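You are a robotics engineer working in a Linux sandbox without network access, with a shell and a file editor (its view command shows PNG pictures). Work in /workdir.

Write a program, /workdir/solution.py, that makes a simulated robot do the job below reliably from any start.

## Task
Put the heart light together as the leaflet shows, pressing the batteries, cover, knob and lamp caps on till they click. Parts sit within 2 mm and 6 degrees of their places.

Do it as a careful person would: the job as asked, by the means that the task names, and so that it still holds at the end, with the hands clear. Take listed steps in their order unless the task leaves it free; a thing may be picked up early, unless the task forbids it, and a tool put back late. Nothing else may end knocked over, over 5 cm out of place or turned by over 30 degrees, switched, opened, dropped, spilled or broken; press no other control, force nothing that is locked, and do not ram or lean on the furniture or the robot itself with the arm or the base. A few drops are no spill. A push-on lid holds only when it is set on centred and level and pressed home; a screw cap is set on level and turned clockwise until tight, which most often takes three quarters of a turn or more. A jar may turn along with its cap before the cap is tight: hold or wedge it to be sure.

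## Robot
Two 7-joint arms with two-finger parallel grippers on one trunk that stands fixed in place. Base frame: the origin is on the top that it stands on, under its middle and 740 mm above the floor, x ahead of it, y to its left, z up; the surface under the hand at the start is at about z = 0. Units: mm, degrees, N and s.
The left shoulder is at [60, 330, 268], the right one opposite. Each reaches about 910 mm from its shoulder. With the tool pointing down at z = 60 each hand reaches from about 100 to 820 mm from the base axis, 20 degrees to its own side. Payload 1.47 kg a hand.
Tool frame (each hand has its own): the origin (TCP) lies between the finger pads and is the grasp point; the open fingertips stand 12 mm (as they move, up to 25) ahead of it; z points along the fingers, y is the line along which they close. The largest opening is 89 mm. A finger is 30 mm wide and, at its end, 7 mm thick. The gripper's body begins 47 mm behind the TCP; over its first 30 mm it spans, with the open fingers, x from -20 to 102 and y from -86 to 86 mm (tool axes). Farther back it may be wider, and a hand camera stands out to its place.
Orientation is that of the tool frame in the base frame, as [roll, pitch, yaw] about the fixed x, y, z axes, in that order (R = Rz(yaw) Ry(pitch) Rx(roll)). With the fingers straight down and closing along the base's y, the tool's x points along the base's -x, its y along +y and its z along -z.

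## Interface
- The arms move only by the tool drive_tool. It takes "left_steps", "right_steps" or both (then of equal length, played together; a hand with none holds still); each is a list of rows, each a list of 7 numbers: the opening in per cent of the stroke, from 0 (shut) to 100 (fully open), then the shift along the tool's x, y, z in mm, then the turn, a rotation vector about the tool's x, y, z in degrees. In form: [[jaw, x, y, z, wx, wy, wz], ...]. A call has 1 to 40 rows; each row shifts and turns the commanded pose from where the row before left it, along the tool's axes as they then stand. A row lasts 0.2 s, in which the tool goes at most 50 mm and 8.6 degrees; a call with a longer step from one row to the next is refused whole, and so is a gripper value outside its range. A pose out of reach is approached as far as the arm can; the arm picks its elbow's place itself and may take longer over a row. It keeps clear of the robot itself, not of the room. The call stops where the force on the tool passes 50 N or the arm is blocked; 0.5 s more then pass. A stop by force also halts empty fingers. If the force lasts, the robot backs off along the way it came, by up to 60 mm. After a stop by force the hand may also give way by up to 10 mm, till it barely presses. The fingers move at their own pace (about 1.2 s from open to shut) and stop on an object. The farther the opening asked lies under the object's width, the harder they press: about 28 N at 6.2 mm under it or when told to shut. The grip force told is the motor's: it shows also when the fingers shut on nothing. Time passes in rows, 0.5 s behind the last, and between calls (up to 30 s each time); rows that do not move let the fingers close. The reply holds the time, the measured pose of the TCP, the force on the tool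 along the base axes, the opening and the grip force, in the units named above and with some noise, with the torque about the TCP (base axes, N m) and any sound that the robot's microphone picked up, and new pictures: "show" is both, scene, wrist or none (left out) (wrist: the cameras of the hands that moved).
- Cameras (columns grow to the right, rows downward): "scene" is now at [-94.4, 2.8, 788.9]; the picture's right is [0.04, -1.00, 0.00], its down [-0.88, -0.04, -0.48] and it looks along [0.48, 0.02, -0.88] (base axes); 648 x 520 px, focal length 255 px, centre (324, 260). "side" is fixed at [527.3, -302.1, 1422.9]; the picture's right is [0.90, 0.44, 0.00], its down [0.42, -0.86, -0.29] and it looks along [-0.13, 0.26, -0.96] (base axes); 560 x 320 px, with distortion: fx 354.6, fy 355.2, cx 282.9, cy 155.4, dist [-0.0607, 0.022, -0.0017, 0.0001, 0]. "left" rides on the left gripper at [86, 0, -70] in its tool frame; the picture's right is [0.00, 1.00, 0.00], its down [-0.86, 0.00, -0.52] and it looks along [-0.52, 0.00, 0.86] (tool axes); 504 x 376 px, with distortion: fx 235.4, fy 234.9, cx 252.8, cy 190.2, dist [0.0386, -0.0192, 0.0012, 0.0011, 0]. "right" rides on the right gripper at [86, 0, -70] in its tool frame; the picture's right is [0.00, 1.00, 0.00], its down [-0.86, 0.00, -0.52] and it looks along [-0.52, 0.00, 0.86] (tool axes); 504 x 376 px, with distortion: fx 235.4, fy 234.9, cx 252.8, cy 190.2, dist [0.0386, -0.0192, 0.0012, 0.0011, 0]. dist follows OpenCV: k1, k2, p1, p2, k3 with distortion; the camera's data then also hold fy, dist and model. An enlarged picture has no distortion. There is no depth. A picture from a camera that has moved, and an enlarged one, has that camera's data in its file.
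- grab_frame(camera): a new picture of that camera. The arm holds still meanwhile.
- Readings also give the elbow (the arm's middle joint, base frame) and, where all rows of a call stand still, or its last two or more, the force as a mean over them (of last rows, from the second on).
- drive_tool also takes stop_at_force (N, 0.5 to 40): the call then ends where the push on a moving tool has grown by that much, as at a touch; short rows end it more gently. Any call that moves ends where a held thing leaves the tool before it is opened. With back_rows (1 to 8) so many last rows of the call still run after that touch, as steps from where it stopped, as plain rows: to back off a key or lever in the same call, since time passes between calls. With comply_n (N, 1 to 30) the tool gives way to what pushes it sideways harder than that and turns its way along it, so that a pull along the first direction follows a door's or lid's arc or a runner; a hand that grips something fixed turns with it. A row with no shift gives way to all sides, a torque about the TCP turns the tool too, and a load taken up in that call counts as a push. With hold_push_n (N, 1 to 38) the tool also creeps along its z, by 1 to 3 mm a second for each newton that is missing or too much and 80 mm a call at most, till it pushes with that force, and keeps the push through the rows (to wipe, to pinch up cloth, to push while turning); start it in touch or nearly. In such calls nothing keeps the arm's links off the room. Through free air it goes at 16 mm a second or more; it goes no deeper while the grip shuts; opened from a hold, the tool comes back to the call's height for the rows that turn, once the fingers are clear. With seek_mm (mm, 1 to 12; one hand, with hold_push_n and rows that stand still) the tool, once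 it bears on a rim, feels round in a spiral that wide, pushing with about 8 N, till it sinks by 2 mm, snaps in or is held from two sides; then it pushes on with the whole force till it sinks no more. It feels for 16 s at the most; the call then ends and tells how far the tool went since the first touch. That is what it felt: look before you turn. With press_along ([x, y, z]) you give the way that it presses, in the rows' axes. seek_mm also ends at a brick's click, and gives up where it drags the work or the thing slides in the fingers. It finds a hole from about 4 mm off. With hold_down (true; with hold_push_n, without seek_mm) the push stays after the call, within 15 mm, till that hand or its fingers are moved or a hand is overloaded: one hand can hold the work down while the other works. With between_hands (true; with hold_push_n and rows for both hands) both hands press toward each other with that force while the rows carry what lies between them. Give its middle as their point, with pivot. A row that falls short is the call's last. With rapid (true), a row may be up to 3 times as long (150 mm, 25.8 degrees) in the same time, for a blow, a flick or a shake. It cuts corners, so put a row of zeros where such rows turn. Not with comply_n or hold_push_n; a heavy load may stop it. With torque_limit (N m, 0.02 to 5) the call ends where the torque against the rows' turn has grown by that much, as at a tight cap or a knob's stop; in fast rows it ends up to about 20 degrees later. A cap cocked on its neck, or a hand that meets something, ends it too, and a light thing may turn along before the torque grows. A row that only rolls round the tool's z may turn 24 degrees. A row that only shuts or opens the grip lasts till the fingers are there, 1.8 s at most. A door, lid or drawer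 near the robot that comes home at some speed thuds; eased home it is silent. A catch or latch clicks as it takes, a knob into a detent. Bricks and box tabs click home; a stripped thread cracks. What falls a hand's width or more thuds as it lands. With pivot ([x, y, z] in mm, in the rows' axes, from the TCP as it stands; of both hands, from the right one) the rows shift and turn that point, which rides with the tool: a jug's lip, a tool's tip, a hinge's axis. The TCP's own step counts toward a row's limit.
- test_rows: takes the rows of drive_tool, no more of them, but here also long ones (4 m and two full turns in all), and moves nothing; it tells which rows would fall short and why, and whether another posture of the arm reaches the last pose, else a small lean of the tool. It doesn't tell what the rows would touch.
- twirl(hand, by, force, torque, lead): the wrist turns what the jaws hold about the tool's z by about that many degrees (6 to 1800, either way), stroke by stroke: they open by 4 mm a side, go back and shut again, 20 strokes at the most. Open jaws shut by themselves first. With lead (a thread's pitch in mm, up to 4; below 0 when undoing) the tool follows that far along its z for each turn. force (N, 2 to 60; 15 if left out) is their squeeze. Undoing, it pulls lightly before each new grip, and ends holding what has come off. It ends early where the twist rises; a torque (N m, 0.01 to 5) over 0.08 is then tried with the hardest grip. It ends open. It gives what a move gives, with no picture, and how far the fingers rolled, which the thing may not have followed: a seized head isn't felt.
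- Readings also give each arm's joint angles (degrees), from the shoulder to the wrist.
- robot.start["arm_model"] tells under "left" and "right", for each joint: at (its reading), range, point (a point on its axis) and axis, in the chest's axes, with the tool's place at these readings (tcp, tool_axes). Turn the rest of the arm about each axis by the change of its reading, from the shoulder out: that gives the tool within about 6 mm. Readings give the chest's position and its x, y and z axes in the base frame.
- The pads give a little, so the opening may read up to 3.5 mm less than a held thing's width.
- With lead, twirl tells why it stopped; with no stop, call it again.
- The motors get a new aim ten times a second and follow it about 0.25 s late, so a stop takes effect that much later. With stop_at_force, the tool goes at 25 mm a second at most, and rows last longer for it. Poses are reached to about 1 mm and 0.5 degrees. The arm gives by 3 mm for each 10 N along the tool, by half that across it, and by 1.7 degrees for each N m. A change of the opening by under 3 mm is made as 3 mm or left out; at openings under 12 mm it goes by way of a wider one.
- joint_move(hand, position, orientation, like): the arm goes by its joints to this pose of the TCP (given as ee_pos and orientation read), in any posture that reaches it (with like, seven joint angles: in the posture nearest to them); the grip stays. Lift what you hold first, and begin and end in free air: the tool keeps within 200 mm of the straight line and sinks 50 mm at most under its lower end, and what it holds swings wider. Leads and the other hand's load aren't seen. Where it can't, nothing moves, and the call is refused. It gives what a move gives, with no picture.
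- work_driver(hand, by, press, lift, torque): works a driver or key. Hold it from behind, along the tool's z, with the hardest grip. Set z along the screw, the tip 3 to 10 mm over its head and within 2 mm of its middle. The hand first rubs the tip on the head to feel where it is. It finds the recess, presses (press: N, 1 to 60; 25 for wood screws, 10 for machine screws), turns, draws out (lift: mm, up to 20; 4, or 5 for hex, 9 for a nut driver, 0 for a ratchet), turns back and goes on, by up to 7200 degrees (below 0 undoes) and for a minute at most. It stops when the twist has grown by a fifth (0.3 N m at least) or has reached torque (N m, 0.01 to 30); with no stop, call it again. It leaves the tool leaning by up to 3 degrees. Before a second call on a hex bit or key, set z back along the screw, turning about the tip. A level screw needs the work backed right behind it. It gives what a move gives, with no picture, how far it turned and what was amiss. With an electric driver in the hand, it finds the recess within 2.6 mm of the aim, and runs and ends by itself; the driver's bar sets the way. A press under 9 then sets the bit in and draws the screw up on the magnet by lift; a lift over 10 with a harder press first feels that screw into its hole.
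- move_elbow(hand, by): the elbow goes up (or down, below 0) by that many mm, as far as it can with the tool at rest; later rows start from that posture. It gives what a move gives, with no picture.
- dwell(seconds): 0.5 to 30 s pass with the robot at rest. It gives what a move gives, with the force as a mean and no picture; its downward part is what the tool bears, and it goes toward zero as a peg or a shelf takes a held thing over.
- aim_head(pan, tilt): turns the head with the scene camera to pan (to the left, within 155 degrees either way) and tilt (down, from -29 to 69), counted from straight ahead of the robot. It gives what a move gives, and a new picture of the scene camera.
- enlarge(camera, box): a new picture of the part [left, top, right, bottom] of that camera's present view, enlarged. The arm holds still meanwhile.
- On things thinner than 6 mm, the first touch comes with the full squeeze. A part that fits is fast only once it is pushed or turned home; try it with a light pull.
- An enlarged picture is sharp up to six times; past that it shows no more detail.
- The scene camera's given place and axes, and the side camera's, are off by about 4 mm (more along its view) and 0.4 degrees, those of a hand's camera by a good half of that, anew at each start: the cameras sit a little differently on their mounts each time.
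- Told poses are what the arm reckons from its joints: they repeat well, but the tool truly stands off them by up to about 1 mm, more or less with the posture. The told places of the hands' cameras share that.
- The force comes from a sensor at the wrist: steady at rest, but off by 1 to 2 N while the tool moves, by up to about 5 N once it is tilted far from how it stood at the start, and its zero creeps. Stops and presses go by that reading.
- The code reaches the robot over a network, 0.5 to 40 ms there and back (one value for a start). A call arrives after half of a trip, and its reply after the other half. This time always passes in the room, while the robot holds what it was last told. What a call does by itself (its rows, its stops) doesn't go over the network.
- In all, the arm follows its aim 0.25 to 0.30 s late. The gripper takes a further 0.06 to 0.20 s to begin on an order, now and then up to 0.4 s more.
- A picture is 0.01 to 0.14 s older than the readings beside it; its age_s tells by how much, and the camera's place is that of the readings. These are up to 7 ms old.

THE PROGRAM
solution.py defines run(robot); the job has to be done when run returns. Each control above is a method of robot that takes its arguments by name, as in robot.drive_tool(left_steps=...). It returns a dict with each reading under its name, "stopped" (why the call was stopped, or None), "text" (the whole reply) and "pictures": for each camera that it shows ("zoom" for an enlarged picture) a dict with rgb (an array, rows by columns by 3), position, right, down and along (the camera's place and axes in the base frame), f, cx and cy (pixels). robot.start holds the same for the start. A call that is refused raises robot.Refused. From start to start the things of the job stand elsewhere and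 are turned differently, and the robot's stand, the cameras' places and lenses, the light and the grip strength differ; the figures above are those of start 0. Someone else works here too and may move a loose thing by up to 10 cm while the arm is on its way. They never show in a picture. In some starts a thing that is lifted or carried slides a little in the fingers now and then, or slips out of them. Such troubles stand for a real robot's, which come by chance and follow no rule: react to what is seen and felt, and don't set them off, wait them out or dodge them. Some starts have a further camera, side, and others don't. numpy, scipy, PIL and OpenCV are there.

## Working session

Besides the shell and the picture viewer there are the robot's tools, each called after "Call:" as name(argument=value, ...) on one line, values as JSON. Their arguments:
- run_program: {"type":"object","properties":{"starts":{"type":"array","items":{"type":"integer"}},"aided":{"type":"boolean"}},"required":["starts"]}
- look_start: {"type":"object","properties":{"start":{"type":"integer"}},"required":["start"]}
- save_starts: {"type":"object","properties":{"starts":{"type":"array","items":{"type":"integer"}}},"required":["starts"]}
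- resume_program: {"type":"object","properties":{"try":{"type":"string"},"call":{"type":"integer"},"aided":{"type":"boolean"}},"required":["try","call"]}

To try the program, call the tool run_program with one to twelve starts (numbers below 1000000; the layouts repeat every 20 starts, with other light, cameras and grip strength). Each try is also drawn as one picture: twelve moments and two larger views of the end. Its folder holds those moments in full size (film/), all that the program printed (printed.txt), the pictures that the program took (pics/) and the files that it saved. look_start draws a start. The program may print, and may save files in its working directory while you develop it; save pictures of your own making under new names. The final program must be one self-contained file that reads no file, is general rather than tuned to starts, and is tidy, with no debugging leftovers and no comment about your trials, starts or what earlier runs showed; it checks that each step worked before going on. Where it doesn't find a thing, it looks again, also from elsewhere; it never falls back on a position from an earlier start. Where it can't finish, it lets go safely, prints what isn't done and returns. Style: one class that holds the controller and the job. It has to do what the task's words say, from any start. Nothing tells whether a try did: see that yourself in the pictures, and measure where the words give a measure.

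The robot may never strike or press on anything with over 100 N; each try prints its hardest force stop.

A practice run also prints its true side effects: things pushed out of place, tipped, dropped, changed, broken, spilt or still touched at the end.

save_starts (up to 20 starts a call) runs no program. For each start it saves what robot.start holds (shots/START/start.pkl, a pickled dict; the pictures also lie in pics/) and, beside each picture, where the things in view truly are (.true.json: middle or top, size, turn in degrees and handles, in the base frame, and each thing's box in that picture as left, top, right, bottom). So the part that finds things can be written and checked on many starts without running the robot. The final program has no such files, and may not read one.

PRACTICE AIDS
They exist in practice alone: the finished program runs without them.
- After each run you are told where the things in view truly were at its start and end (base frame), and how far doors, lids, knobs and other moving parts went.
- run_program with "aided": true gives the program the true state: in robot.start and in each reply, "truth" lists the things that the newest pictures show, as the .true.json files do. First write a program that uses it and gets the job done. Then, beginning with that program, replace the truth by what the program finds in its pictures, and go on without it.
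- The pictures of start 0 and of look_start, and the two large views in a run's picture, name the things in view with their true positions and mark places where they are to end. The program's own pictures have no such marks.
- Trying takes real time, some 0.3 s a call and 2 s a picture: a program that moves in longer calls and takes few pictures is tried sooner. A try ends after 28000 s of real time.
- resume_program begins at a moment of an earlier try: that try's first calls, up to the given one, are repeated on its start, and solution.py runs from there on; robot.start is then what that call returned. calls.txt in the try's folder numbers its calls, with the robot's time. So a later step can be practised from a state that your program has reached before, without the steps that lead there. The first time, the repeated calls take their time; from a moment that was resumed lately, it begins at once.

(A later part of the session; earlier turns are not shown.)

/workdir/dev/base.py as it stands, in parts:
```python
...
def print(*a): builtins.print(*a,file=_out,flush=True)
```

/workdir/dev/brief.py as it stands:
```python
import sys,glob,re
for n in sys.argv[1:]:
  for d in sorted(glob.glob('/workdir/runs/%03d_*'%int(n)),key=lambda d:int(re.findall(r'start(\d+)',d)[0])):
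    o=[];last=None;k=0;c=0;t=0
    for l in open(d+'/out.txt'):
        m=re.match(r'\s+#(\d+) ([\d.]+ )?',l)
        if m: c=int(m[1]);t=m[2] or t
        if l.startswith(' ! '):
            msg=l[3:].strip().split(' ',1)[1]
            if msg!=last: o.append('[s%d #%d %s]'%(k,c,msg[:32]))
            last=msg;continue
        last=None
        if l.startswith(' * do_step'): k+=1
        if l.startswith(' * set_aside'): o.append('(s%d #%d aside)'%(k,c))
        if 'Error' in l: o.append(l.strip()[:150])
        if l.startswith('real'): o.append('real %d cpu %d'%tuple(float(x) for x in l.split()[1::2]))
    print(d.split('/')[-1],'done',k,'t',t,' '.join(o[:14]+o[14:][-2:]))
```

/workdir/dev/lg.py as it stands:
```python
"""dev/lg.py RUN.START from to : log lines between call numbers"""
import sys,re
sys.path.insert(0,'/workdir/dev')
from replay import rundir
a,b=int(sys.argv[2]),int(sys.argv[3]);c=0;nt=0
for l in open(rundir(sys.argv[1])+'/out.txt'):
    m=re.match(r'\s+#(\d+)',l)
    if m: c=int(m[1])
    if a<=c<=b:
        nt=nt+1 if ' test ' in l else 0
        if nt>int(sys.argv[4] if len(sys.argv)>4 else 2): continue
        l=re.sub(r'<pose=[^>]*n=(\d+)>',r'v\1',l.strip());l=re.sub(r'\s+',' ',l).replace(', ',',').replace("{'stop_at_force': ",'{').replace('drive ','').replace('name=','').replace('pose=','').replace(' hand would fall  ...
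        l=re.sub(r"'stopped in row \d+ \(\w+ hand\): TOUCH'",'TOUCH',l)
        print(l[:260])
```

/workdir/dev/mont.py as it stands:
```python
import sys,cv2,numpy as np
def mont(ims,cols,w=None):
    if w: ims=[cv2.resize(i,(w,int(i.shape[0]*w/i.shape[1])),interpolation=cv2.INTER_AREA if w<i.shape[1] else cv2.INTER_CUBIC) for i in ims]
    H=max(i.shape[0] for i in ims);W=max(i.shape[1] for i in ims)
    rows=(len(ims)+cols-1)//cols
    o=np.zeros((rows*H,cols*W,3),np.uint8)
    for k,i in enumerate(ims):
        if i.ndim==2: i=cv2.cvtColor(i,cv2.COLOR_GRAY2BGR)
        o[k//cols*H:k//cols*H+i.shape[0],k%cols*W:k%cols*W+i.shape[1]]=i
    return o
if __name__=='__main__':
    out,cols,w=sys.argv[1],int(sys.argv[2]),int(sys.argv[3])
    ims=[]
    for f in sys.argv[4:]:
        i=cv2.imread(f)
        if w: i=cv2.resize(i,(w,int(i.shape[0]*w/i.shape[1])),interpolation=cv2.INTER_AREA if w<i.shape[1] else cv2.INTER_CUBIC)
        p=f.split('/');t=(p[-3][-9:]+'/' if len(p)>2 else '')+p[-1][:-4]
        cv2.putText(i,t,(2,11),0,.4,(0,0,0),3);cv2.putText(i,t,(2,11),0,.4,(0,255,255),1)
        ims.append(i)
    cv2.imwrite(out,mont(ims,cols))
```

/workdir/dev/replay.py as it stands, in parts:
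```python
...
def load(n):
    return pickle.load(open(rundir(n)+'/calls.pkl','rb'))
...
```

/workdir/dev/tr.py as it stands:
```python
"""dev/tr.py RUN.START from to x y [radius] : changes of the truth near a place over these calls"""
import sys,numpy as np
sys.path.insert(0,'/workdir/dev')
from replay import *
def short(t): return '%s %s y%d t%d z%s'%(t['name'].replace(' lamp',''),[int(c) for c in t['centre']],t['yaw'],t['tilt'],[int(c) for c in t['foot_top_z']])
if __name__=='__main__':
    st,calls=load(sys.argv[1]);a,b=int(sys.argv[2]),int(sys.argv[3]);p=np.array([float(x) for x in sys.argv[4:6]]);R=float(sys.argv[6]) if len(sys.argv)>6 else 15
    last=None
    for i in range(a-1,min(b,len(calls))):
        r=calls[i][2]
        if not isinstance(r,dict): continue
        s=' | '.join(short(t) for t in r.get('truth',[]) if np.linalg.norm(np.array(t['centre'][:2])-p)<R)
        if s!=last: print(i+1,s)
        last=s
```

Call:
run_program(starts=[20,21,23,25,26,28,30,22,34,37,39,29], aided=true)

```text
start 20: the program ran to its end; ended at 914 s after 675 calls; force stops 0; side effects: none; picture: runs/017_start20/film.png
truly, at the start (base frame, mm): lamp board middle [400.0, 32.0, 21.0], turned -90.0 degrees; red card heart middle [419.0, 285.0, 17.0], turned -90.0 degrees; silver card heart middle [418.0, -225.0, 17.0], turned -90.0 degrees; orange battery middle [436.0, 413.0, 11.0], turned -24.0 degrees; orange battery middle [452.0, 465.0, 11.0], turned -173.0 degrees; pink battery cover middle [345.0, -377.0, 21.0], turned -90.0 degrees; black knob middle [480.0, -365.0, 14.0], turned 37.0 degrees; red lamp cap middle [156.0, 281.0, 10.0], turned 149.0 degrees; red lamp cap middle [271.0, -399.0, 16.0], turned 4.0 degrees; white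 lamp cap middle [305.0, -141.0, 16.0], turned -95.0 degrees; white lamp cap middle [233.0, -328.0, 16.0], turned 159.0 degrees; white lamp cap middle [218.0, 393.0, 10.0], turned 175.0 degrees; white lamp cap middle [176.0, 337.0, 10.0], turned 173.0 degrees; yellow lamp cap middle [303.0, 447.0, 16.0], turned -117.0 degrees; yellow lamp cap middle [283.0, -208.0, 16.0], turned 138.0 degrees; yellow lamp cap middle [284.0, 344.0, 16.0], turned 1.0 degrees
truly, at the end (base frame, mm): lamp board middle [400.0, 32.0, 21.0], turned -90.0 degrees; red card heart middle [399.0, 32.0, 25.0], turned -90.0 degrees; silver card heart middle [398.0, 33.0, 30.0], turned -90.0 degrees; orange battery middle [419.0, 32.0, 31.0], turned -90.0 degrees; orange battery middle [393.0, 32.0, 31.0], turned -89.0 degrees; pink battery cover middle [406.0, 32.0, 37.0], turned -90.0 degrees; black knob middle [322.0, -56.0, 33.0], turned 97.0 degrees; red lamp cap middle [322.0, 32.0, 43.0], turned 93.0 degrees; red lamp cap middle [450.0, 32.0, 43.0], turned 4.0 degrees; white lamp cap middle [362.0, -4.0, 43.0], turned -95.0 degrees; white lamp cap middle [451.0, 111.0, 43.0], turned -135.0 degrees; white lamp cap middle [452.0, -47.0, 43.0], turned 131.0 degrees; white lamp cap middle [361.0, 68.0, 43.0], turned -171.0 degrees; yellow lamp cap middle [475.0, 73.0, 43.0], turned -174.0 degrees; yellow lamp cap middle [402.0, -40.0, 43.0], turned 159.0 degrees; yellow lamp cap middle [401.0, 104.0, 43.0], turned -59.0 degrees
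red heart: it slipped out of the fingers; looking again.
The heart light is put together.

start 21: the program ran to its end; ended at 799 s after 604 calls; force stops 0; side effects: none; picture: runs/017_start21/film.png
truly, at the start (base frame, mm): lamp board middle [354.0, -84.0, 21.0], turned -90.0 degrees; red card heart middle [419.0, 185.0, 17.0], turned -90.0 degrees; silver card heart middle [418.0, -325.0, 17.0], turned -90.0 degrees; orange battery middle [369.0, 312.0, 11.0], turned 1.0 degrees; orange battery middle [243.0, 411.0, 5.0], turned -140.0 degrees; pink battery cover middle [373.0, -507.0, 21.0], turned -136.0 degrees; black knob middle [468.0, -494.0, 14.0], turned -95.0 degrees; red lamp cap middle [274.0, 174.0, 16.0], turned 151.0 degrees; red lamp cap middle [286.0, -505.0, 16.0], turned 146.0 degrees; white lamp cap middle [269.0, -381.0, 16.0], turned 41.0 degrees; white lamp cap middle [234.0, -430.0, 16.0], turned 162.0 degrees; white lamp cap middle [265.0, 280.0, 16.0], turned -90.0 degrees; white lamp cap middle [136.0, 105.0, 10.0], turned -13.0 degrees; yellow lamp cap middle [443.0, 327.0, 16.0], turned 3.0 degrees; yellow lamp cap middle [290.0, -440.0, 16.0], turned 84.0 degrees; yellow lamp cap middle [124.0, 175.0, 10.0], turned -131.0 degrees
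truly, at the end (base frame, mm): lamp board middle [354.0, -83.0, 21.0], turned -90.0 degrees; red card heart middle [353.0, -83.0, 25.0], turned -90.0 degrees; silver card heart middle [353.0, -84.0, 30.0], turned -90.0 degrees; orange battery middle [373.0, -83.0, 31.0], turned -91.0 degrees; orange battery middle [347.0, -83.0, 31.0], turned -90.0 degrees; pink battery cover middle [360.0, -83.0, 37.0], turned -90.0 degrees; black knob middle [276.0, -171.0, 33.0], turned -35.0 degrees; red lamp cap middle [276.0, -83.0, 43.0], turned 131.0 degrees; red lamp cap middle [404.0, -83.0, 43.0], turned 165.0 degrees; white lamp cap middle [316.0, -47.0, 43.0], turned 176.0 degrees; white lamp cap middle [406.0, -4.0, 43.0], turned 141.0 degrees; white lamp cap middle [406.0, -162.0, 43.0], turned -135.0 degrees; white lamp cap middle [316.0, -119.0, 43.0], turned -92.0 degrees; yellow lamp cap middle [356.0, -11.0, 43.0], turned -37.0 degrees; yellow lamp cap middle [430.0, -123.0, 43.0], turned 144.0 degrees; yellow lamp cap middle [430.0, -43.0, 43.0], turned 129.0 degrees
white cap: it is not where it was seen; looking again.
white cap: the fingers met something on their way down; looking again.
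white cap: the fingers met something on their way down; looking again.
white cap: the fingers met something on their way down; looking again.
white cap: the fingers met something on their way down; looking again.
The heart light is put together.

start 23: the program ran to its end; ended at 1030 s after 709 calls; force stops 0; side effects: none; picture: runs/017_start23/film.png
truly, at the start (base frame, mm): lamp board middle [359.0, 28.0, 21.0], turned -9.0 degrees; red card heart middle [369.0, 285.0, 17.0], turned -90.0 degrees; silver card heart middle [368.0, -225.0, 17.0], turned -90.0 degrees; orange battery middle [315.0, 447.0, 13.0], turned 9.0 degrees; orange battery middle [408.0, 470.0, 11.0], turned 129.0 degrees; pink battery cover middle [311.0, -380.0, 21.0], turned -63.0 degrees; black knob middle [396.0, -427.0, 8.0], turned 135.0 degrees; red lamp cap middle [86.0, 228.0, 10.0], turned 35.0 degrees; red lamp cap middle [466.0, -468.0, 10.0], turned 13.0 degrees; white lamp cap middle [215.0, -155.0, 16.0], turned -90.0 degrees; white lamp cap middle [244.0, -292.0, 16.0], turned -128.0 degrees; white lamp cap middle [215.0, 380.0, 16.0], turned -90.0 degrees; white lamp cap middle [238.0, 267.0, 16.0], turned 44.0 degrees; yellow lamp cap middle [201.0, 428.0, 16.0], turned -57.0 degrees; yellow lamp cap middle [232.0, -249.0, 16.0], turned 41.0 degrees; yellow lamp cap middle [135.0, 249.0, 10.0], turned -23.0 degrees
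truly, at the end (base frame, mm): lamp board middle [359.0, 28.0, 21.0], turned -9.0 degrees; red card heart middle [359.0, 27.0, 25.0], turned -10.0 degrees; silver card heart middle [359.0, 27.0, 30.0], turned -9.0 degrees; orange battery middle [357.0, 21.0, 31.0], turned -9.0 degrees; orange battery middle [362.0, 47.0, 31.0], turned -9.0 degrees; pink battery cover middle [360.0, 34.0, 37.0], turned -10.0 degrees; black knob middle [432.0, -63.0, 33.0], turned 95.0 degrees; red lamp cap middle [367.0, 77.0, 43.0], turned 2.0 degrees; red lamp cap middle [346.0, -49.0, 43.0], turned 47.0 degrees; white lamp cap middle [317.0, -3.0, 43.0], turned -110.0 degrees; white lamp cap middle [388.0, -15.0, 43.0], turned -88.0 degrees; white lamp cap middle [289.0, 92.0, 43.0], turned -79.0 degrees; white lamp cap middle [445.0, 66.0, 43.0], turned 24.0 degrees; yellow lamp cap middle [332.0, 110.0, 43.0], turned -133.0 degrees; yellow lamp cap middle [288.0, 42.0, 43.0], turned 81.0 degrees; yellow lamp cap middle [430.0, 18.0, 43.0], turned 35.0 degrees
knob: it is not where it was seen; looking again.
The heart light is put together.

start 25: the program ran to its end; ended at 792 s after 546 calls; force stops 0; side effects: none; picture: runs/017_start25/film.png
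truly, at the start (base frame, mm): lamp board middle [408.0, -118.0, 21.0], turned -96.0 degrees; red card heart middle [427.0, 140.0, 17.0], turned -88.0 degrees; silver card heart middle [418.0, -375.0, 17.0], turned -90.0 degrees; orange battery middle [478.0, 276.0, 11.0], turned 54.0 degrees; orange battery middle [479.0, 340.0, 10.0], turned 66.0 degrees; pink battery cover middle [350.0, -564.0, 21.0], turned 72.0 degrees; black knob middle [513.0, -541.0, 14.0], turned -146.0 degrees; red lamp cap middle [257.0, 152.0, 16.0], turned 89.0 degrees; red lamp cap middle [424.0, -520.0, 16.0], turned -106.0 degrees; white lamp cap middle [272.0, -323.0, 16.0], turned -79.0 degrees; white lamp cap middle [241.0, -473.0, 16.0], turned 93.0 degrees; white lamp cap middle [219.0, 223.0, 10.0], turned -137.0 degrees; white lamp cap middle [185.0, 105.0, 10.0], turned -89.0 degrees; yellow lamp cap middle [235.0, 283.0, 16.0], turned 142.0 degrees; yellow lamp cap middle [292.0, -439.0, 16.0], turned -176.0 degrees; yellow lamp cap middle [169.0, 45.0, 10.0], turned 161.0 degrees
truly, at the end (base frame, mm): lamp board middle [408.0, -118.0, 21.0], turned -96.0 degrees; red card heart middle [406.0, -118.0, 25.0], turned -96.0 degrees; silver card heart middle [406.0, -117.0, 30.0], turned -96.0 degrees; orange battery middle [426.0, -120.0, 31.0], turned -96.0 degrees; orange battery middle [401.0, -117.0, 31.0], turned -96.0 degrees; pink battery cover middle [414.0, -119.0, 37.0], turned 84.0 degrees; black knob middle [321.0, -197.0, 33.0], turned -86.0 degrees; red lamp cap middle [457.0, -123.0, 43.0], turned 9.0 degrees; red lamp cap middle [330.0, -110.0, 43.0], turned -27.0 degrees; white lamp cap middle [366.0, -150.0, 43.0], turned -98.0 degrees; white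 lamp cap middle [468.0, -45.0, 43.0], turned 173.0 degrees; white lamp cap middle [374.0, -78.0, 43.0], turned -156.0 degrees; white lamp cap middle [451.0, -202.0, 43.0], turned 145.0 degrees; yellow lamp cap middle [487.0, -86.0, 43.0], turned 101.0 degrees; yellow lamp cap middle [479.0, -166.0, 43.0], turned -116.0 degrees; yellow lamp cap middle [417.0, -47.0, 43.0], turned 121.0 degrees
knob: it is not where it was seen; looking again.
The heart light is put together.

start 26: the program ran to its end; ended at 1327 s after 1151 calls; force stops 0; side effects: none; picture: runs/017_start26/film.png
truly, at the start (base frame, mm): lamp board middle [345.0, -27.0, 21.0], turned -174.0 degrees; red card heart middle [369.0, 235.0, 17.0], turned -90.0 degrees; silver card heart middle [368.0, -275.0, 17.0], turned -90.0 degrees; orange battery middle [343.0, 415.0, 11.0], turned 156.0 degrees; orange battery middle [238.0, 465.0, 5.0], turned -48.0 degrees; pink battery cover middle [295.0, -427.0, 21.0], turned -90.0 degrees; black knob middle [394.0, -451.0, 14.0], turned -60.0 degrees; red lamp cap middle [229.0, 180.0, 16.0], turned 174.0 degrees; red lamp cap middle [231.0, -451.0, 16.0], turned -76.0 degrees; white lamp cap middle [237.0, -216.0, 16.0], turned -49.0 degrees; white lamp cap middle [215.0, -370.0, 16.0], turned -90.0 degrees; white lamp cap middle [214.0, 347.0, 16.0], turned -111.0 degrees; white lamp cap middle [185.0, 270.0, 16.0], turned 40.0 degrees; yellow lamp cap middle [258.0, 407.0, 16.0], turned -62.0 degrees; yellow lamp cap middle [215.0, -315.0, 16.0], turned -90.0 degrees; yellow lamp cap middle [37.0, 201.0, 10.0], turned -48.0 degrees
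truly, at the end (base frame, mm): lamp board middle [345.0, -27.0, 21.0], turned -174.0 degrees; red card heart middle [346.0, -26.0, 25.0], turned -174.0 degrees; silver card heart middle [344.0, -26.0, 30.0], turned -174.0 degrees; orange battery middle [347.0, -46.0, 31.0], turned -174.0 degrees; pink battery cover middle [346.0, -33.0, 37.0], turned 6.0 degrees; black knob middle [249.0, 41.0, 33.0], turned 21.0 degrees; red lamp cap middle [337.0, 50.0, 43.0], turned 154.0 degrees; red lamp cap middle [351.0, -77.0, 43.0], turned 25.0 degrees; white lamp cap middle [305.0, 7.0, 43.0], turned 10.0 degrees; white lamp cap middle [273.0, -88.0, 43.0], turned -89.0 degrees; white lamp cap middle [430.0, -70.0, 43.0], turned 120.0 degrees; white lamp cap middle [377.0, 15.0, 43.0], turned 41.0 degrees; yellow lamp cap middle [417.0, -21.0, 43.0], turned -30.0 degrees; yellow lamp cap middle [274.0, -37.0, 43.0], turned -92.0 degrees; yellow lamp cap middle [314.0, -107.0, 43.0], turned 52.0 degrees; yellow lamp cap middle [141.0, -379.0, 10.0], turned -122.0 degrees
yellow cap: the fingers met something on their way down; looking again.
yellow cap: it is not where it was seen; looking again.
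yellow cap: neither hand can get at it; looking again.
yellow cap: neither hand can get at it; looking again.
yellow cap: it is not where it was seen; looking again.

start 28: the program ran to its end; ended at 844 s after 597 calls; force stops 0; side effects: none; picture: runs/017_start28/film.png
truly, at the start (base frame, mm): lamp board middle [382.0, -61.0, 21.0], turned -90.0 degrees; red card heart middle [419.0, 185.0, 17.0], turned -90.0 degrees; silver card heart middle [419.0, -325.0, 17.0], turned -90.0 degrees; orange battery middle [301.0, 370.0, 11.0], turned 159.0 degrees; orange battery middle [465.0, 330.0, 11.0], turned -138.0 degrees; pink battery cover middle [345.0, -477.0, 21.0], turned -90.0 degrees; black knob middle [459.0, -494.0, 14.0], turned 14.0 degrees; red lamp cap middle [183.0, 190.0, 10.0], turned 68.0 degrees; red lamp cap middle [265.0, -475.0, 16.0], turned -90.0 degrees; white lamp cap middle [265.0, -255.0, 16.0], turned -90.0 degrees; white lamp cap middle [538.0, -294.0, 14.0], turned 77.0 degrees; white lamp cap middle [291.0, 284.0, 16.0], turned -18.0 degrees; white lamp cap middle [217.0, 136.0, 13.0], turned -135.0 degrees; yellow lamp cap middle [231.0, 369.0, 16.0], turned -137.0 degrees; yellow lamp cap middle [265.0, -365.0, 16.0], turned -90.0 degrees; yellow lamp cap middle [92.0, 226.0, 10.0], turned -61.0 degrees
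truly, at the end (base frame, mm): lamp board middle [382.0, -60.0, 21.0], turned -90.0 degrees; red card heart middle [381.0, -59.0, 25.0], turned -90.0 degrees; silver card heart middle [380.0, -60.0, 30.0], turned -90.0 degrees; orange battery middle [375.0, -60.0, 31.0], turned -90.0 degrees; orange battery middle [401.0, -60.0, 31.0], turned -90.0 degrees; pink battery cover middle [388.0, -60.0, 37.0], turned -90.0 degrees; black knob middle [304.0, -148.0, 33.0], turned 74.0 degrees; red lamp cap middle [432.0, -60.0, 43.0], turned -32.0 degrees; red lamp cap middle [304.0, -60.0, 43.0], turned -10.0 degrees; white lamp cap middle [344.0, -24.0, 43.0], turned -10.0 degrees; white lamp cap middle [434.0, -139.0, 43.0], turned -26.0 degrees; white lamp cap middle [434.0, 19.0, 43.0], turned -57.0 degrees; white lamp cap middle [344.0, -96.0, 43.0], turned 63.0 degrees; yellow lamp cap middle [384.0, 12.0, 43.0], turned 163.0 degrees; yellow lamp cap middle [458.0, -100.0, 43.0], turned -90.0 degrees; yellow lamp cap middle [458.0, -20.0, 43.0], turned -79.0 degrees
battery: it is not where it was seen; looking again.
The heart light is put together.

start 30: the program ran to its end; ended at 885 s after 632 calls; force stops 0; side effects: none; picture: runs/017_start30/film.png
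truly, at the start (base frame, mm): lamp board middle [394.0, -73.0, 21.0], turned -93.0 degrees; red card heart middle [419.0, 185.0, 17.0], turned -90.0 degrees; silver card heart middle [418.0, -325.0, 17.0], turned -90.0 degrees; orange battery middle [235.0, 360.0, 11.0], turned -16.0 degrees; orange battery middle [385.0, 372.0, 11.0], turned -156.0 degrees; pink battery cover middle [368.0, -483.0, 21.0], turned -162.0 degrees; black knob middle [498.0, -528.0, 8.0], turned -31.0 degrees; red lamp cap middle [266.0, 122.0, 16.0], turned 28.0 degrees; red lamp cap middle [243.0, -525.0, 13.0], turned -48.0 degrees; white lamp cap middle [265.0, -255.0, 16.0], turned -90.0 degrees; white lamp cap middle [303.0, -279.0, 16.0], turned -8.0 degrees; white lamp cap middle [213.0, 283.0, 10.0], turned 122.0 degrees; white lamp cap middle [195.0, 122.0, 10.0], turned -102.0 degrees; yellow lamp cap middle [460.0, 369.0, 16.0], turned 119.0 degrees; yellow lamp cap middle [265.0, -365.0, 16.0], turned -90.0 degrees; yellow lamp cap middle [123.0, 161.0, 10.0], turned -162.0 degrees
truly, at the end (base frame, mm): lamp board middle [394.0, -73.0, 21.0], turned -94.0 degrees; red card heart middle [393.0, -72.0, 25.0], turned -93.0 degrees; silver card heart middle [393.0, -73.0, 30.0], turned -94.0 degrees; orange battery middle [387.0, -72.0, 31.0], turned -94.0 degrees; orange battery middle [413.0, -74.0, 31.0], turned -94.0 degrees; pink battery cover middle [400.0, -73.0, 37.0], turned -94.0 degrees; black knob middle [311.0, -156.0, 33.0], turned 112.0 degrees; red lamp cap middle [316.0, -68.0, 43.0], turned 8.0 degrees; red lamp cap middle [444.0, -76.0, 43.0], turned -151.0 degrees; white lamp cap middle [354.0, -106.0, 43.0], turned -90.0 degrees; white lamp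 cap middle [441.0, -155.0, 43.0], turned 13.0 degrees; white lamp cap middle [451.0, 3.0, 43.0], turned -179.0 degrees; white lamp cap middle [358.0, -35.0, 43.0], turned -62.0 degrees; yellow lamp cap middle [401.0, -1.0, 43.0], turned 79.0 degrees; yellow lamp cap middle [392.0, -145.0, 43.0], turned -50.0 degrees; yellow lamp cap middle [467.0, -117.0, 43.0], turned 137.0 degrees
white cap: it is not where it was seen; looking again.
yellow cap: it is not where it was seen; looking again.
yellow cap: it is not where it was seen; looking again.
The heart light is put together.

start 22: the program ran to its end; ended at 1246 s after 893 calls; force stops 0; side effects: none; picture: runs/017_start22/film.png
truly, at the start (base frame, mm): lamp board middle [253.0, -76.0, 21.0], turned -86.0 degrees; red card heart middle [325.0, 186.0, 17.0], turned -89.0 degrees; silver card heart middle [318.0, -325.0, 17.0], turned -90.0 degrees; orange battery middle [244.0, 339.0, 12.0], turned -89.0 degrees; orange battery middle [387.0, 371.0, 11.0], turned -178.0 degrees; pink battery cover middle [247.0, -531.0, 19.0], turned 118.0 degrees; black knob middle [319.0, -528.0, 8.0], turned -116.0 degrees; red lamp cap middle [83.0, 218.0, 10.0], turned 51.0 degrees; white lamp cap middle [193.0, -262.0, 16.0], turned 149.0 degrees; white lamp cap middle [161.0, 298.0, 16.0], turned -99.0 degrees; white lamp cap middle [57.0, 148.0, 10.0], turned -165.0 degrees; yellow lamp cap middle [201.0, 352.0, 16.0], turned -62.0 degrees; yellow lamp cap middle [305.0, -463.0, 16.0], turned -104.0 degrees; yellow lamp cap middle [41.0, 205.0, 10.0], turned -130.0 degrees; yellow lamp cap middle [165.0, -310.0, 16.0], turned -90.0 degrees; light leaflet middle [560.0, -49.0, 133.0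], turned -88.0 degrees
truly, at the end (base frame, mm): lamp board middle [253.0, -76.0, 21.0], turned -86.0 degrees; red card heart middle [252.0, -76.0, 25.0], turned -86.0 degrees; silver card heart middle [253.0, -77.0, 30.0], turned -86.0 degrees; orange battery middle [246.0, -77.0, 31.0], turned -86.0 degrees; orange battery middle [272.0, -75.0, 31.0], turned -86.0 degrees; pink battery cover middle [259.0, -76.0, 37.0], turned -86.0 degrees; black knob middle [181.0, -170.0, 33.0], turned -6.0 degrees; red lamp cap middle [175.0, -82.0, 43.0], turned 0.0 degrees; red lamp cap middle [303.0, -73.0, 43.0], turned 38.0 degrees; white lamp cap middle [218.0, -115.0, 43.0], turned 92.0 degrees; white lamp cap middle [300.0, 6.0, 43.0], turned -17.0 degrees; white lamp cap middle [310.0, -152.0, 43.0], turned -152.0 degrees; white lamp cap middle [213.0, -43.0, 43.0], turned -125.0 degrees; yellow lamp cap middle [250.0, -4.0, 43.0], turned -128.0 degrees; yellow lamp cap middle [332.0, -111.0, 43.0], turned -109.0 degrees; yellow lamp cap middle [326.0, -31.0, 43.0], turned -86.0 degrees
yellow cap: it is not where it was seen; looking again.
yellow cap: it is not where it was seen; looking again.
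The heart light is put together.

start 34: the program ran to its end; ended at 904 s after 634 calls; force stops 0; side effects: none; picture: runs/017_start34/film.png
truly, at the start (base frame, mm): lamp board middle [302.0, -122.0, 21.0], turned -5.0 degrees; red card heart middle [378.0, 134.0, 17.0], turned -89.0 degrees; silver card heart middle [364.0, -380.0, 17.0], turned -92.0 degrees; orange battery middle [412.0, 289.0, 11.0], turned 148.0 degrees; orange battery middle [167.0, 286.0, 5.0], turned -90.0 degrees; pink battery cover middle [170.0, -539.0, 20.0], turned -32.0 degrees; black knob middle [417.0, -526.0, 14.0], turned -115.0 degrees; red lamp cap middle [132.0, 164.0, 10.0], turned -93.0 degrees; red lamp cap middle [427.0, -571.0, 16.0], turned -175.0 degrees; white lamp cap middle [213.0, -305.0, 16.0], turned -92.0 degrees; white lamp cap middle [230.0, -512.0, 16.0], turned -68.0 degrees; white lamp cap middle [232.0, 245.0, 16.0], turned 100.0 degrees; white lamp cap middle [96.0, 76.0, 10.0], turned -74.0 degrees; yellow lamp cap middle [257.0, 374.0, 10.0], turned 167.0 degrees; yellow lamp cap middle [210.0, -415.0, 16.0], turned -92.0 degrees; yellow lamp cap middle [239.0, 59.0, 16.0], turned -22.0 degrees
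truly, at the end (base frame, mm): lamp board middle [302.0, -122.0, 21.0], turned -5.0 degrees; red card heart middle [303.0, -124.0, 25.0], turned -5.0 degrees; silver card heart middle [302.0, -123.0, 30.0], turned -5.0 degrees; orange battery middle [304.0, -103.0, 31.0], turned -5.0 degrees; orange battery middle [302.0, -129.0, 31.0], turned -5.0 degrees; pink battery cover middle [303.0, -116.0, 37.0], turned -5.0 degrees; black knob middle [383.0, -208.0, 33.0], turned -57.0 degrees; red lamp cap middle [307.0, -73.0, 43.0], turned -114.0 degrees; red lamp cap middle [295.0, -200.0, 43.0], turned -112.0 degrees; white lamp cap middle [228.0, -63.0, 43.0], turned -92.0 degrees; white lamp cap middle [263.0, -157.0, 43.0], turned 16.0 degrees; white lamp cap middle [386.0, -78.0, 43.0], turned 53.0 degrees; white lamp cap middle [335.0, -163.0, 43.0], turned -74.0 degrees; yellow lamp cap middle [269.0, -43.0, 43.0], turned -137.0 degrees; yellow lamp cap middle [349.0, -50.0, 43.0], turned -12.0 degrees; yellow lamp cap middle [231.0, -114.0, 43.0], turned -42.0 degrees
white cap: it is not where it was seen; looking again.
white cap: it is not where it was seen; looking again.
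The heart light is put together.

start 37: the program ran to its end; ended at 1170 s after 856 calls; force stops 0; side effects: none; picture: runs/017_start37/film.png
truly, at the start (base frame, mm): lamp board middle [375.0, -9.0, 21.0], turned -94.0 degrees; red card heart middle [369.0, 235.0, 17.0], turned -90.0 degrees; silver card heart middle [368.0, -275.0, 17.0], turned -90.0 degrees; orange battery middle [388.0, 374.0, 11.0], turned -56.0 degrees; orange battery middle [428.0, 388.0, 11.0], turned 94.0 degrees; pink battery cover middle [293.0, -415.0, 21.0], turned -91.0 degrees; black knob middle [418.0, -451.0, 14.0], turned 39.0 degrees; red lamp cap middle [91.0, 218.0, 10.0], turned 114.0 degrees; red lamp cap middle [229.0, -478.0, 13.0], turned -97.0 degrees; white lamp cap middle [215.0, -205.0, 16.0], turned -90.0 degrees; white lamp cap middle [231.0, -407.0, 16.0], turned -129.0 degrees; white lamp cap middle [212.0, 348.0, 16.0], turned 52.0 degrees; white lamp cap middle [135.0, 151.0, 10.0], turned 45.0 degrees; yellow lamp cap middle [259.0, 415.0, 16.0], turned 3.0 degrees; yellow lamp cap middle [215.0, -315.0, 16.0], turned -90.0 degrees; yellow lamp cap middle [167.0, 216.0, 10.0], turned 89.0 degrees
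truly, at the end (base frame, mm): lamp board middle [375.0, -8.0, 21.0], turned -94.0 degrees; red card heart middle [375.0, -8.0, 25.0], turned -94.0 degrees; silver card heart middle [374.0, -8.0, 30.0], turned -94.0 degrees; orange battery middle [394.0, -10.0, 31.0], turned -94.0 degrees; orange battery middle [368.0, -8.0, 31.0], turned -94.0 degrees; pink battery cover middle [381.0, -9.0, 37.0], turned -93.0 degrees; black knob middle [292.0, -91.0, 33.0], turned -143.0 degrees; red lamp cap middle [297.0, -3.0, 43.0], turned 81.0 degrees; red lamp cap middle [425.0, -12.0, 43.0], turned 163.0 degrees; white lamp cap middle [335.0, -42.0, 43.0], turned -133.0 degrees; white lamp cap middle [432.0, 67.0, 43.0], turned -99.0 degrees; white lamp cap middle [422.0, -91.0, 43.0], turned -8.0 degrees; white lamp cap middle [340.0, 30.0, 43.0], turned 65.0 degrees; yellow lamp cap middle [382.0, 63.0, 43.0], turned -57.0 degrees; yellow lamp cap middle [372.0, -80.0, 43.0], turned -70.0 degrees; yellow lamp cap middle [448.0, -53.0, 43.0], turned 44.0 degrees
knob: it slipped out of the fingers; looking again.
knob: it is not where it was seen; looking again.
red cap: it is not where it was seen; looking again.
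The heart light is put together.

start 39: the program ran to its end; ended at 973 s after 673 calls; force stops 0; side effects: none; picture: runs/017_start39/film.png
truly, at the start (base frame, mm): lamp board middle [346.0, -30.0, 21.0], turned -91.0 degrees; red card heart middle [369.0, 235.0, 17.0], turned -90.0 degrees; silver card heart middle [368.0, -275.0, 17.0], turned -90.0 degrees; orange battery middle [404.0, 382.0, 11.0], turned -47.0 degrees; orange battery middle [321.0, 412.0, 11.0], turned 54.0 degrees; pink battery cover middle [286.0, -461.0, 21.0], turned 53.0 degrees; black knob middle [451.0, -450.0, 14.0], turned 151.0 degrees; red lamp cap middle [62.0, 232.0, 10.0], turned 169.0 degrees; red lamp cap middle [180.0, -477.0, 13.0], turned -177.0 degrees; white lamp cap middle [249.0, -287.0, 16.0], turned 3.0 degrees; white lamp cap middle [233.0, -380.0, 16.0], turned 116.0 degrees; white lamp cap middle [248.0, 330.0, 16.0], turned 161.0 degrees; white lamp cap middle [161.0, 208.0, 10.0], turned 133.0 degrees; yellow lamp cap middle [213.0, 420.0, 16.0], turned -148.0 degrees; yellow lamp cap middle [215.0, -315.0, 16.0], turned -90.0 degrees; yellow lamp cap middle [212.0, 207.0, 16.0], turned 32.0 degrees
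truly, at the end (base frame, mm): lamp board middle [346.0, -30.0, 21.0], turned -91.0 degrees; red card heart middle [345.0, -29.0, 25.0], turned -91.0 degrees; silver card heart middle [345.0, -30.0, 30.0], turned -91.0 degrees; orange battery middle [365.0, -30.0, 31.0], turned -92.0 degrees; orange battery middle [339.0, -30.0, 32.0], turned -92.0 degrees; pink battery cover middle [352.0, -30.0, 37.0], turned 89.0 degrees; black knob middle [266.0, -116.0, 33.0], turned -146.0 degrees; red lamp cap middle [268.0, -28.0, 43.0], turned -95.0 degrees; red lamp cap middle [396.0, -31.0, 43.0], turned -75.0 degrees; white lamp cap middle [400.0, 48.0, 43.0], turned 44.0 degrees; white lamp cap middle [309.0, 7.0, 43.0], turned -104.0 degrees; white lamp cap middle [397.0, -110.0, 43.0], turned 121.0 degrees; white lamp cap middle [308.0, -65.0, 43.0], turned -27.0 degrees; yellow lamp cap middle [423.0, 9.0, 43.0], turned 151.0 degrees; yellow lamp cap middle [421.0, -71.0, 43.0], turned -70.0 degrees; yellow lamp cap middle [350.0, 42.0, 43.0], turned 11.0 degrees
battery: the fingers did not close on it; looking again.
The heart light is put together.

start 29: the program ran to its end; ended at 981 s after 705 calls; force stops 0; side effects: none; picture: runs/017_start29/film.png
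truly, at the start (base frame, mm): lamp board middle [410.0, -62.0, 21.0], turned -87.0 degrees; red card heart middle [419.0, 185.0, 17.0], turned -90.0 degrees; silver card heart middle [418.0, -325.0, 17.0], turned -90.0 degrees; orange battery middle [235.0, 365.0, 11.0], turned 80.0 degrees; orange battery middle [433.0, 313.0, 11.0], turned -9.0 degrees; pink battery cover middle [310.0, -513.0, 21.0], turned 15.0 degrees; black knob middle [388.0, -528.0, 8.0], turned 101.0 degrees; red lamp cap middle [235.0, 104.0, 16.0], turned 130.0 degrees; red lamp cap middle [217.0, -511.0, 10.0], turned 137.0 degrees; white lamp cap middle [265.0, -255.0, 16.0], turned -90.0 degrees; white lamp cap middle [452.0, -457.0, 16.0], turned 120.0 degrees; white lamp cap middle [248.0, 270.0, 16.0], turned -96.0 degrees; white lamp cap middle [174.0, 168.0, 10.0], turned -22.0 degrees; yellow lamp cap middle [279.0, 386.0, 13.0], turned 51.0 degrees; yellow lamp cap middle [265.0, -365.0, 16.0], turned -90.0 degrees; yellow lamp cap middle [219.0, 181.0, 13.0], turned 54.0 degrees
truly, at the end (base frame, mm): lamp board middle [410.0, -62.0, 21.0], turned -87.0 degrees; red card heart middle [409.0, -62.0, 25.0], turned -86.0 degrees; silver card heart middle [409.0, -62.0, 30.0], turned -87.0 degrees; orange battery middle [403.0, -62.0, 32.0], turned -87.0 degrees; orange battery middle [429.0, -61.0, 31.0], turned -87.0 degrees; pink battery cover middle [416.0, -62.0, 37.0], turned 93.0 degrees; black knob middle [338.0, -154.0, 33.0], turned -119.0 degrees; red lamp cap middle [460.0, -59.0, 43.0], turned 50.0 degrees; red lamp cap middle [332.0, -67.0, 43.0], turned 176.0 degrees; white lamp cap middle [374.0, -100.0, 43.0], turned -90.0 degrees; white lamp cap middle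 [467.0, -138.0, 43.0], turned 154.0 degrees; white lamp cap middle [457.0, 20.0, 43.0], turned -136.0 degrees; white lamp cap middle [370.0, -28.0, 43.0], turned -122.0 degrees; yellow lamp cap middle [408.0, 10.0, 43.0], turned 73.0 degrees; yellow lamp cap middle [417.0, -134.0, 43.0], turned -50.0 degrees; yellow lamp cap middle [489.0, -97.0, 43.0], turned 15.0 degrees
cover: the fingers met something on their way down; looking again.
The heart light is put together.
```

```bash
cd /workdir && python3 dev/brief.py 17 | cut -c1-600; python3 dev/tr.py 17.26 1 1200 180 -340 70 | cut -c1-200 | tail -8
```

```text
017_start20 done 16 t 914.5  [s2 #104 it slipped out of the fingers] (s6 #281 aside) (s9 #407 aside) (s10 #494 aside) real 1223 cpu 44
017_start21 done 16 t 798.6  (s1 #83 aside) [s10 #348 it is not where it was seen] [s11 #397 the fingers met something on the] [s11 #412 the fingers met something on the] [s11 #427 the fingers met something on the] [s11 #442 the fingers met something on the] real 1013 cpu 38
017_start22 done 16 t 1246.0  (s6 #270 aside) (s9 #421 aside) (s11 #507 aside) (s12 #580 aside) (s14 #690 aside) [s15 #751 it is not where it was seen] [s15 #763 it is not where it was seen] (s15 #861 aside) real 1455 cpu 73
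017_start23 done 16 t 1030.5  [s5 #173 it is not where it was seen] (s6 #235 aside) (s7 #328 aside) (s11 #486 aside) (s12 #567 aside) real 1463 cpu 48
017_start25 done 16 t 792.0  [s5 #171 it is not where it was seen] (s9 #327 aside) real 1091 cpu 36
017_start26 done 15 t 1326.3  (s9 #314 aside) (s10 #401 aside) (s11 #478 aside) (s11 #542 aside) [s13 #716 the fingers met something on the] (s14 #851 aside) [s15 #888 it is not where it was seen] [s15 #981 neither hand can get at it] [s15 #1057 neither hand can get at it] [s15 #1094 it is not where it was seen] [s15 #1149 it is nowhere to be seen] real 1598 cpu 78
017_start28 done 16 t 844.5  [s0 #36 it is not where it was seen] (s9 #321 aside) (s15 #565 aside) real 1092 cpu 40
017_start29 done 16 t 981.2  [s4 #155 the fingers met something on the] (s13 #526 aside) (s13 #589 aside) real 1261 cpu 52
017_start30 done 16 t 885.1  [s9 #307 it is not where it was seen] [s13 #442 it is not where it was seen] [s15 #531 it is not where it was seen] (s15 #559 aside) (s15 #599 aside) real 1120 cpu 46
017_start34 done 16 t 903.9  (s1 #123 aside) [s9 #359 it is not where it was seen] [s11 #431 it is not where it was seen] (s15 #599 aside) real 1399 cpu 40
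017_start37 done 16 t 1169.8  [s5 #189 it slipped out of the fingers] (s5 #214 aside) [s5 #225 it is not where it was seen] (s6 #327 aside) [s7 #373 it is not where it was seen] (s11 #607 aside) (s11 #633 aside) (s13 #743 aside) (s15 #824 aside) real 1439 cpu 62
017_start39 done 16 t 972.5  [s0 #44 the fingers did not close on it] (s6 #319 aside) real 1211 cpu 46
1 white cap [215, -370, 16] y-90 t0 z[6, 26] | yellow cap [215, -315, 16] y-90 t0 z[6, 26]
305 white cap [215, -369, 16] y-90 t0 z[6, 26] | yellow cap [215, -315, 16] y-90 t0 z[6, 26]
306 white cap [216, -369, 26] y-90 t0 z[16, 36] | yellow cap [215, -315, 16] y-90 t0 z[6, 26]
307 white cap [224, -366, 56] y-90 t0 z[46, 66] | yellow cap [215, -315, 16] y-90 t0 z[6, 26]
310 yellow cap [215, -315, 16] y-90 t0 z[6, 26]
605 yellow cap [215, -316, 26] y-90 t0 z[16, 36]
606 yellow cap [216, -315, 56] y-90 t0 z[46, 66]
608 
```

```bash
cd /workdir && python3 dev/lg.py 17.26 878 1100 0 | grep -E "^(\* (find|choose|measure_part|pick|do_step)|!)" | cut -c1-170; python3 - <<'EOF'
import sys;sys.path.insert(0,'dev')
from replay import *
st,c=load('17.26');last=None
for k,(n,a,r) in enumerate(c):
    if k>560 and not isinstance(r,str) and r.get('truth'):
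        y=[(tuple(int(v) for v in t['centre']),t['tilt']) for t in r['truth'] if 'yellow' in t['name'] and 'cap' in t['name'] and t['centre'][2]!=43]
        if y!=last: print(k+1,y)
        last=y
EOF
```

```text
* do_step yellow cap [-71.60,1.80,42.70] -> None
* find yellow cap [-39.77,75.41,42.70] -> <yellow cap [ 174.64 -575.64 10. ] h23.2 t0.0>
* choose_grasp <yellow cap [ 174.64 -575.64 10. ] h23.2 t0.0> [-39.77,75.41,42.70] -> <tool=[ 174.64 -575.64 28.98] h-36.8 t180.0 direct=True cost=1.17 hand=right>
! measure_part it is not where it was seen
! pick it is not where it was seen
* find yellow cap [-39.77,75.41,42.70] -> <yellow cap [ 141.98 -377.59 10. ] h90.0 t0.0>
* choose_grasp <yellow cap [ 141.98 -377.59 10. ] h90.0 t0.0> [-39.77,75.41,42.70] -> <tool=[ 150.28 -385.88 25.39] h-45.0 t146.0 direct=False cost=68.37 hand=right>
* measure_part <yellow cap [ 141.31 -379.56 14.07] h154.6 t26.6> [v901] -> <[ 141.31 -379.56 14.07] h-2.1 t26.6 score=0.61>
* choose_grasp <yellow cap [ 141.31 -379.56 14.07] h154.6 t26.6> [-39.77,75.41,42.70] -> <tool=[ 153.21 -387.14 27.49] h131.7 t124.7 direct=False cost=70.38 hand=right>
* measure_part <yellow cap [ 140.41 -378.72 10.26] h11.6 t160.6> [v901,v928] -> <[ 140.41 -378.72 9.99] h-177.3 t160.6 score=0.99>
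! choose_grasp neither hand can get at it
! pick neither hand can get at it
* find yellow cap [-39.77,75.41,42.70] -> <yellow cap [ 140.41 -378.72 10.26] h11.6 t160.6>
* choose_grasp <yellow cap [ 140.41 -378.72 10.26] h11.6 t160.6> [-39.77,75.41,42.70] -> <tool=[ 147.59 -388.5 29.05] h-22.8 t143.7 direct=False cost=152.22 hand=right>
* measure_part <yellow cap [ 141.15 -378.79 10.27] h10.5 t161.4> [v996] -> <[ 141.15 -378.79 9.81] h-176.5 t161.4 score=0.98>
* choose_grasp <yellow cap [ 141.15 -378.79 10.27] h10.5 t161.4> [-39.77,75.41,42.70] -> <tool=[ 142.1 -388.79 31.03] h-37.6 t142.8 direct=False cost=159.94 hand=right>
* measure_part <yellow cap [ 140.95 -378.74 10.27] h10.0 t161.6> [v996,v1005] -> <[ 140.95 -378.74 9.52] h-179.6 t161.6 score=0.97>
! choose_grasp neither hand can get at it
! pick neither hand can get at it
* find yellow cap [-39.77,75.41,42.70] -> <yellow cap [ 170.39 -575.55 10. ] h59.5 t0.0>
* choose_grasp <yellow cap [ 170.39 -575.55 10. ] h59.5 t0.0> [-39.77,75.41,42.70] -> <tool=[ 170.39 -575.55 28.98] h-45.5 t180.0 direct=True cost=1.17 hand=right>
! measure_part it is not where it was seen
! pick it is not where it was seen
562 [((258, 407, 16), 0), ((215, -315, 16), 0), ((37, 201, 10), 0)]
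605 [((258, 407, 16), 0), ((215, -316, 26), 0), ((37, 201, 10), 0)]
606 [((258, 407, 16), 0), ((216, -315, 56), 0), ((37, 201, 10), 0)]
608 [((258, 407, 16), 0), ((276, -36, 69), 0), ((37, 201, 10), 0)]
611 [((258, 407, 16), 0), ((275, -37, 58), 2), ((37, 201, 10), 0)]
612 [((258, 407, 16), 0), ((274, -37, 44), 2), ((37, 201, 10), 0)]
613 [((258, 407, 16), 0), ((274, -37, 44), 0), ((37, 201, 10), 0)]
619 [((258, 407, 16), 0), ((37, 201, 10), 0)]
755 [((258, 407, 16), 0), ((37, 201, 20), 0)]
756 [((258, 407, 16), 0), ((37, 201, 56), 0)]
758 [((258, 407, 16), 0), ((312, -107, 73), 0)]
761 [((258, 407, 16), 0), ((314, -106, 58), 3)]
762 [((258, 407, 16), 0), ((314, -107, 44), 3)]
763 [((258, 407, 16), 0), ((314, -107, 44), 0)]
769 [((258, 407, 16), 0)]
842 [((259, 407, 26), 0)]
843 [((261, 399, 55), 0)]
844 [((261, 400, 55), 0)]
846 [((170, -20, 55), 0)]
847 [((170, -20, 54), 0)]
848 [((171, -20, 14), 0)]
849 [((171, -20, 10), 0)]
850 [((170, -20, 10), 0)]
864 [((170, -20, 20), 0)]
865 [((170, -20, 56), 0)]
867 [((416, -22, 69), 0)]
870 [((417, -21, 58), 3)]
871 [((418, -21, 44), 3)]
872 [((417, -21, 44), 0)]
877 [((417, -22, 44), 2)]
878 []
```

```bash
cd /workdir && python3 - <<'EOF'
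import json,glob
for f in sorted(glob.glob('shots/6/pics/*.true.json')):
    d=json.load(open(f)); d=d if isinstance(d,list) else d.get('things',d)
    print(f,[(t['centre'],t.get('tilt')) for t in d if 'yellow lamp' in t['name']])
EOF
python3 dev/show.py 17.26 8r 900r 901 928 1005; python3 dev/lg.py 17.26 926 982 60 | grep test | cut -c1-210 | awk 'NR%6==1'; python3 dev/lg.py 17.26 895 1010 0 | grep "^#" | cut -c1-150
```

```text
shots/6/pics/000_left.true.json [([258.0, 407.0, 16.0], 0), ([215.0, -315.0, 16.0], 0), ([37.0, 201.0, 10.0], 0)]
shots/6/pics/000_right.true.json [([258.0, 407.0, 16.0], 0), ([215.0, -315.0, 16.0], 0), ([37.0, 201.0, 10.0], 0)]
shots/6/pics/000_scene.true.json [([258.0, 407.0, 16.0], 0), ([215.0, -315.0, 16.0], 0), ([37.0, 201.0, 10.0], 0)]
shots/6/pics/000_side.true.json [([258.0, 407.0, 16.0], 0), ([215.0, -315.0, 16.0], 0), ([37.0, 201.0, 10.0], 0)]
#929 test right: row 18,19,20,21 (row 18: the arm would meet the robot's body; short by 3.0 mm and 8.0 degrees; no clear posture reaches the last pose from here; it does with the tool t
#938 test right: row 14,15,16 (row 14: the arm would meet the robot's body; short by 16.0 mm and 3.0 degrees; no clear posture reaches the last pose from here)
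#944 test right: row 14,15,16 (row 14: the arm would meet the robot's body; short by 4.0 mm and 0.0 degrees; no clear posture reaches the last pose from here; it does with the tool turne
#950 test right: row 17 (row 17: the arm would meet the robot's body; short by 6.0 mm and 0.0 degrees; another posture of the arm reaches the last pose)
#956 test right: row 16 (row 16: the arm would meet the robot's body; short by 29.0 mm and 0.0 degrees; another posture of the arm reaches the last pose)
#962 test left: row 34 (row 34: the arm would meet the robot's body; short by 35.0 mm and 0.0 degrees; another posture of the arm reaches the last pose)
#968 test left: row 30,31,32,33,34 (row 30: the arm would meet the robot's body; short by 9.0 mm and 2.0 degrees; no clear posture reaches the last pose from here)
#974 test left: row 15,16,17,18,19,20,21 (row 15: the arm would meet the other arm; short by 54.0 mm and 7.0 degrees; no clear posture reaches the last pose from here)
#980 test right: row 16 (row 16: the arm would meet the robot's body; short by 40.0 mm and 0.0 degrees; no clear posture reaches the last pose from here; it does with the tool turned by [1
#898 1137.3 r [179.7,-415.4,87.6] [-150.7,18.7,15.1] F [1.1,-0.3,-0.4] w 36.6 0.0 q [-142,89,99,155,-50,109,9]
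#899 1139.0 move_ r [179.7,-415.4,87.8] [-150.7,18.7,15.1] F [1.3,-0.1,-0.5] w 36.6 0.0 q [-168,30,124,161,-18,74,-31]
#915 1144.3 r [351.0,-574.5,351.1] [179.8,0.0,-40.0] F [1.3,0.1,-1.1] w 36.6 0.1 q [-152,34,131,114,-25,89,24]
#916 1145.4 move_ r [350.8,-574.5,350.9] [179.8,0.0,-40.0] F [1.3,-0.1,-0.5] w 36.6 0.1 q [-165,27,138,115,-18,86,17]
#926 1152.6 r [180.3,-405.2,50.2] [-168.9,-54.6,132.2] F [0.9,0.0,-0.2] w 36.6 0.1 q [-120,75,79,143,-44,105,-117]
#927 1154.4 move_ r [181.1,-405.1,50.4] [-168.9,-54.5,132.1] F [1.2,-0.4,-0.5] w 36.6 0.0 q [-85,17,49,147,-9,77,-160]
#931 1161.2 r [350.6,-573.6,350.7] [-179.9,-0.2,-40.0] F [1.2,-0.1,-0.8] w 36.6 0.1 q [-115,-40,51,114,30,93,-29]
#932 1162.7 move_ r [350.5,-574.1,350.4] [-179.9,-0.1,-39.9] F [1.1,-0.4,-0.4] w 36.6 0.1 q [-73,-22,27,116,10,83,-9]
#982 1167.7 l [350.5,574.6,346.4] [179.8,0.2,40.1] F [1.1,-0.2,-0.6] w 36.6 0.0 q [-166,27,138,115,-17,85,16]
#984 1170.0 l [350.3,574.9,189.2] [179.8,0.2,40.1] F [0.9,-0.3,-0.8] w 36.6 0.1 q [-151,33,117,136,-32,64,26]
#985 1171.1 move_ l [350.7,574.6,189.7] [179.8,0.2,40.1] F [1.1,-0.3,-0.4] w 36.6 0.0 q [-168,22,131,138,-18,58,15]
#989 1174.2 l [350.8,574.2,350.0] [179.7,0.2,40.1] F [0.9,-0.2,-0.8] w 36.6 0.0 q [-151,35,130,114,-25,90,24]
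#990 1175.3 move_ l [350.9,574.3,349.6] [179.8,0.2,40.1] F [1.0,-0.4,-0.6] w 36.6 0.1 q [-164,27,137,115,-18,86,17]
#994 1178.9 r [175.3,-422.4,89.6] [-144.3,6.8,29.6] F [0.9,-0.4,-0.5] w 36.6 0.1 q [-58,-17,14,160,7,72,-78]
#999 1183.0 r [351.1,-574.3,350.2] [-179.7,0.0,-39.7] F [1.2,-0.2,-0.8] w 36.6 0.0 q [-71,-21,25,115,9,83,-9]
#1004 1187.1 r [149.7,-411.0,62.4] [-160.9,32.5,-37.4] F [0.9,-0.6,-0.3] w 36.6 0.0 q [-74,-18,19,167,14,67,-24]
#1008 1191.4 r [350.4,-574.8,350.2] [-179.9,-0.2,-40.2] F [1.0,-0.2,-0.3] w 36.6 0.0 q [-72,-21,25,116,9,83,-8]
```

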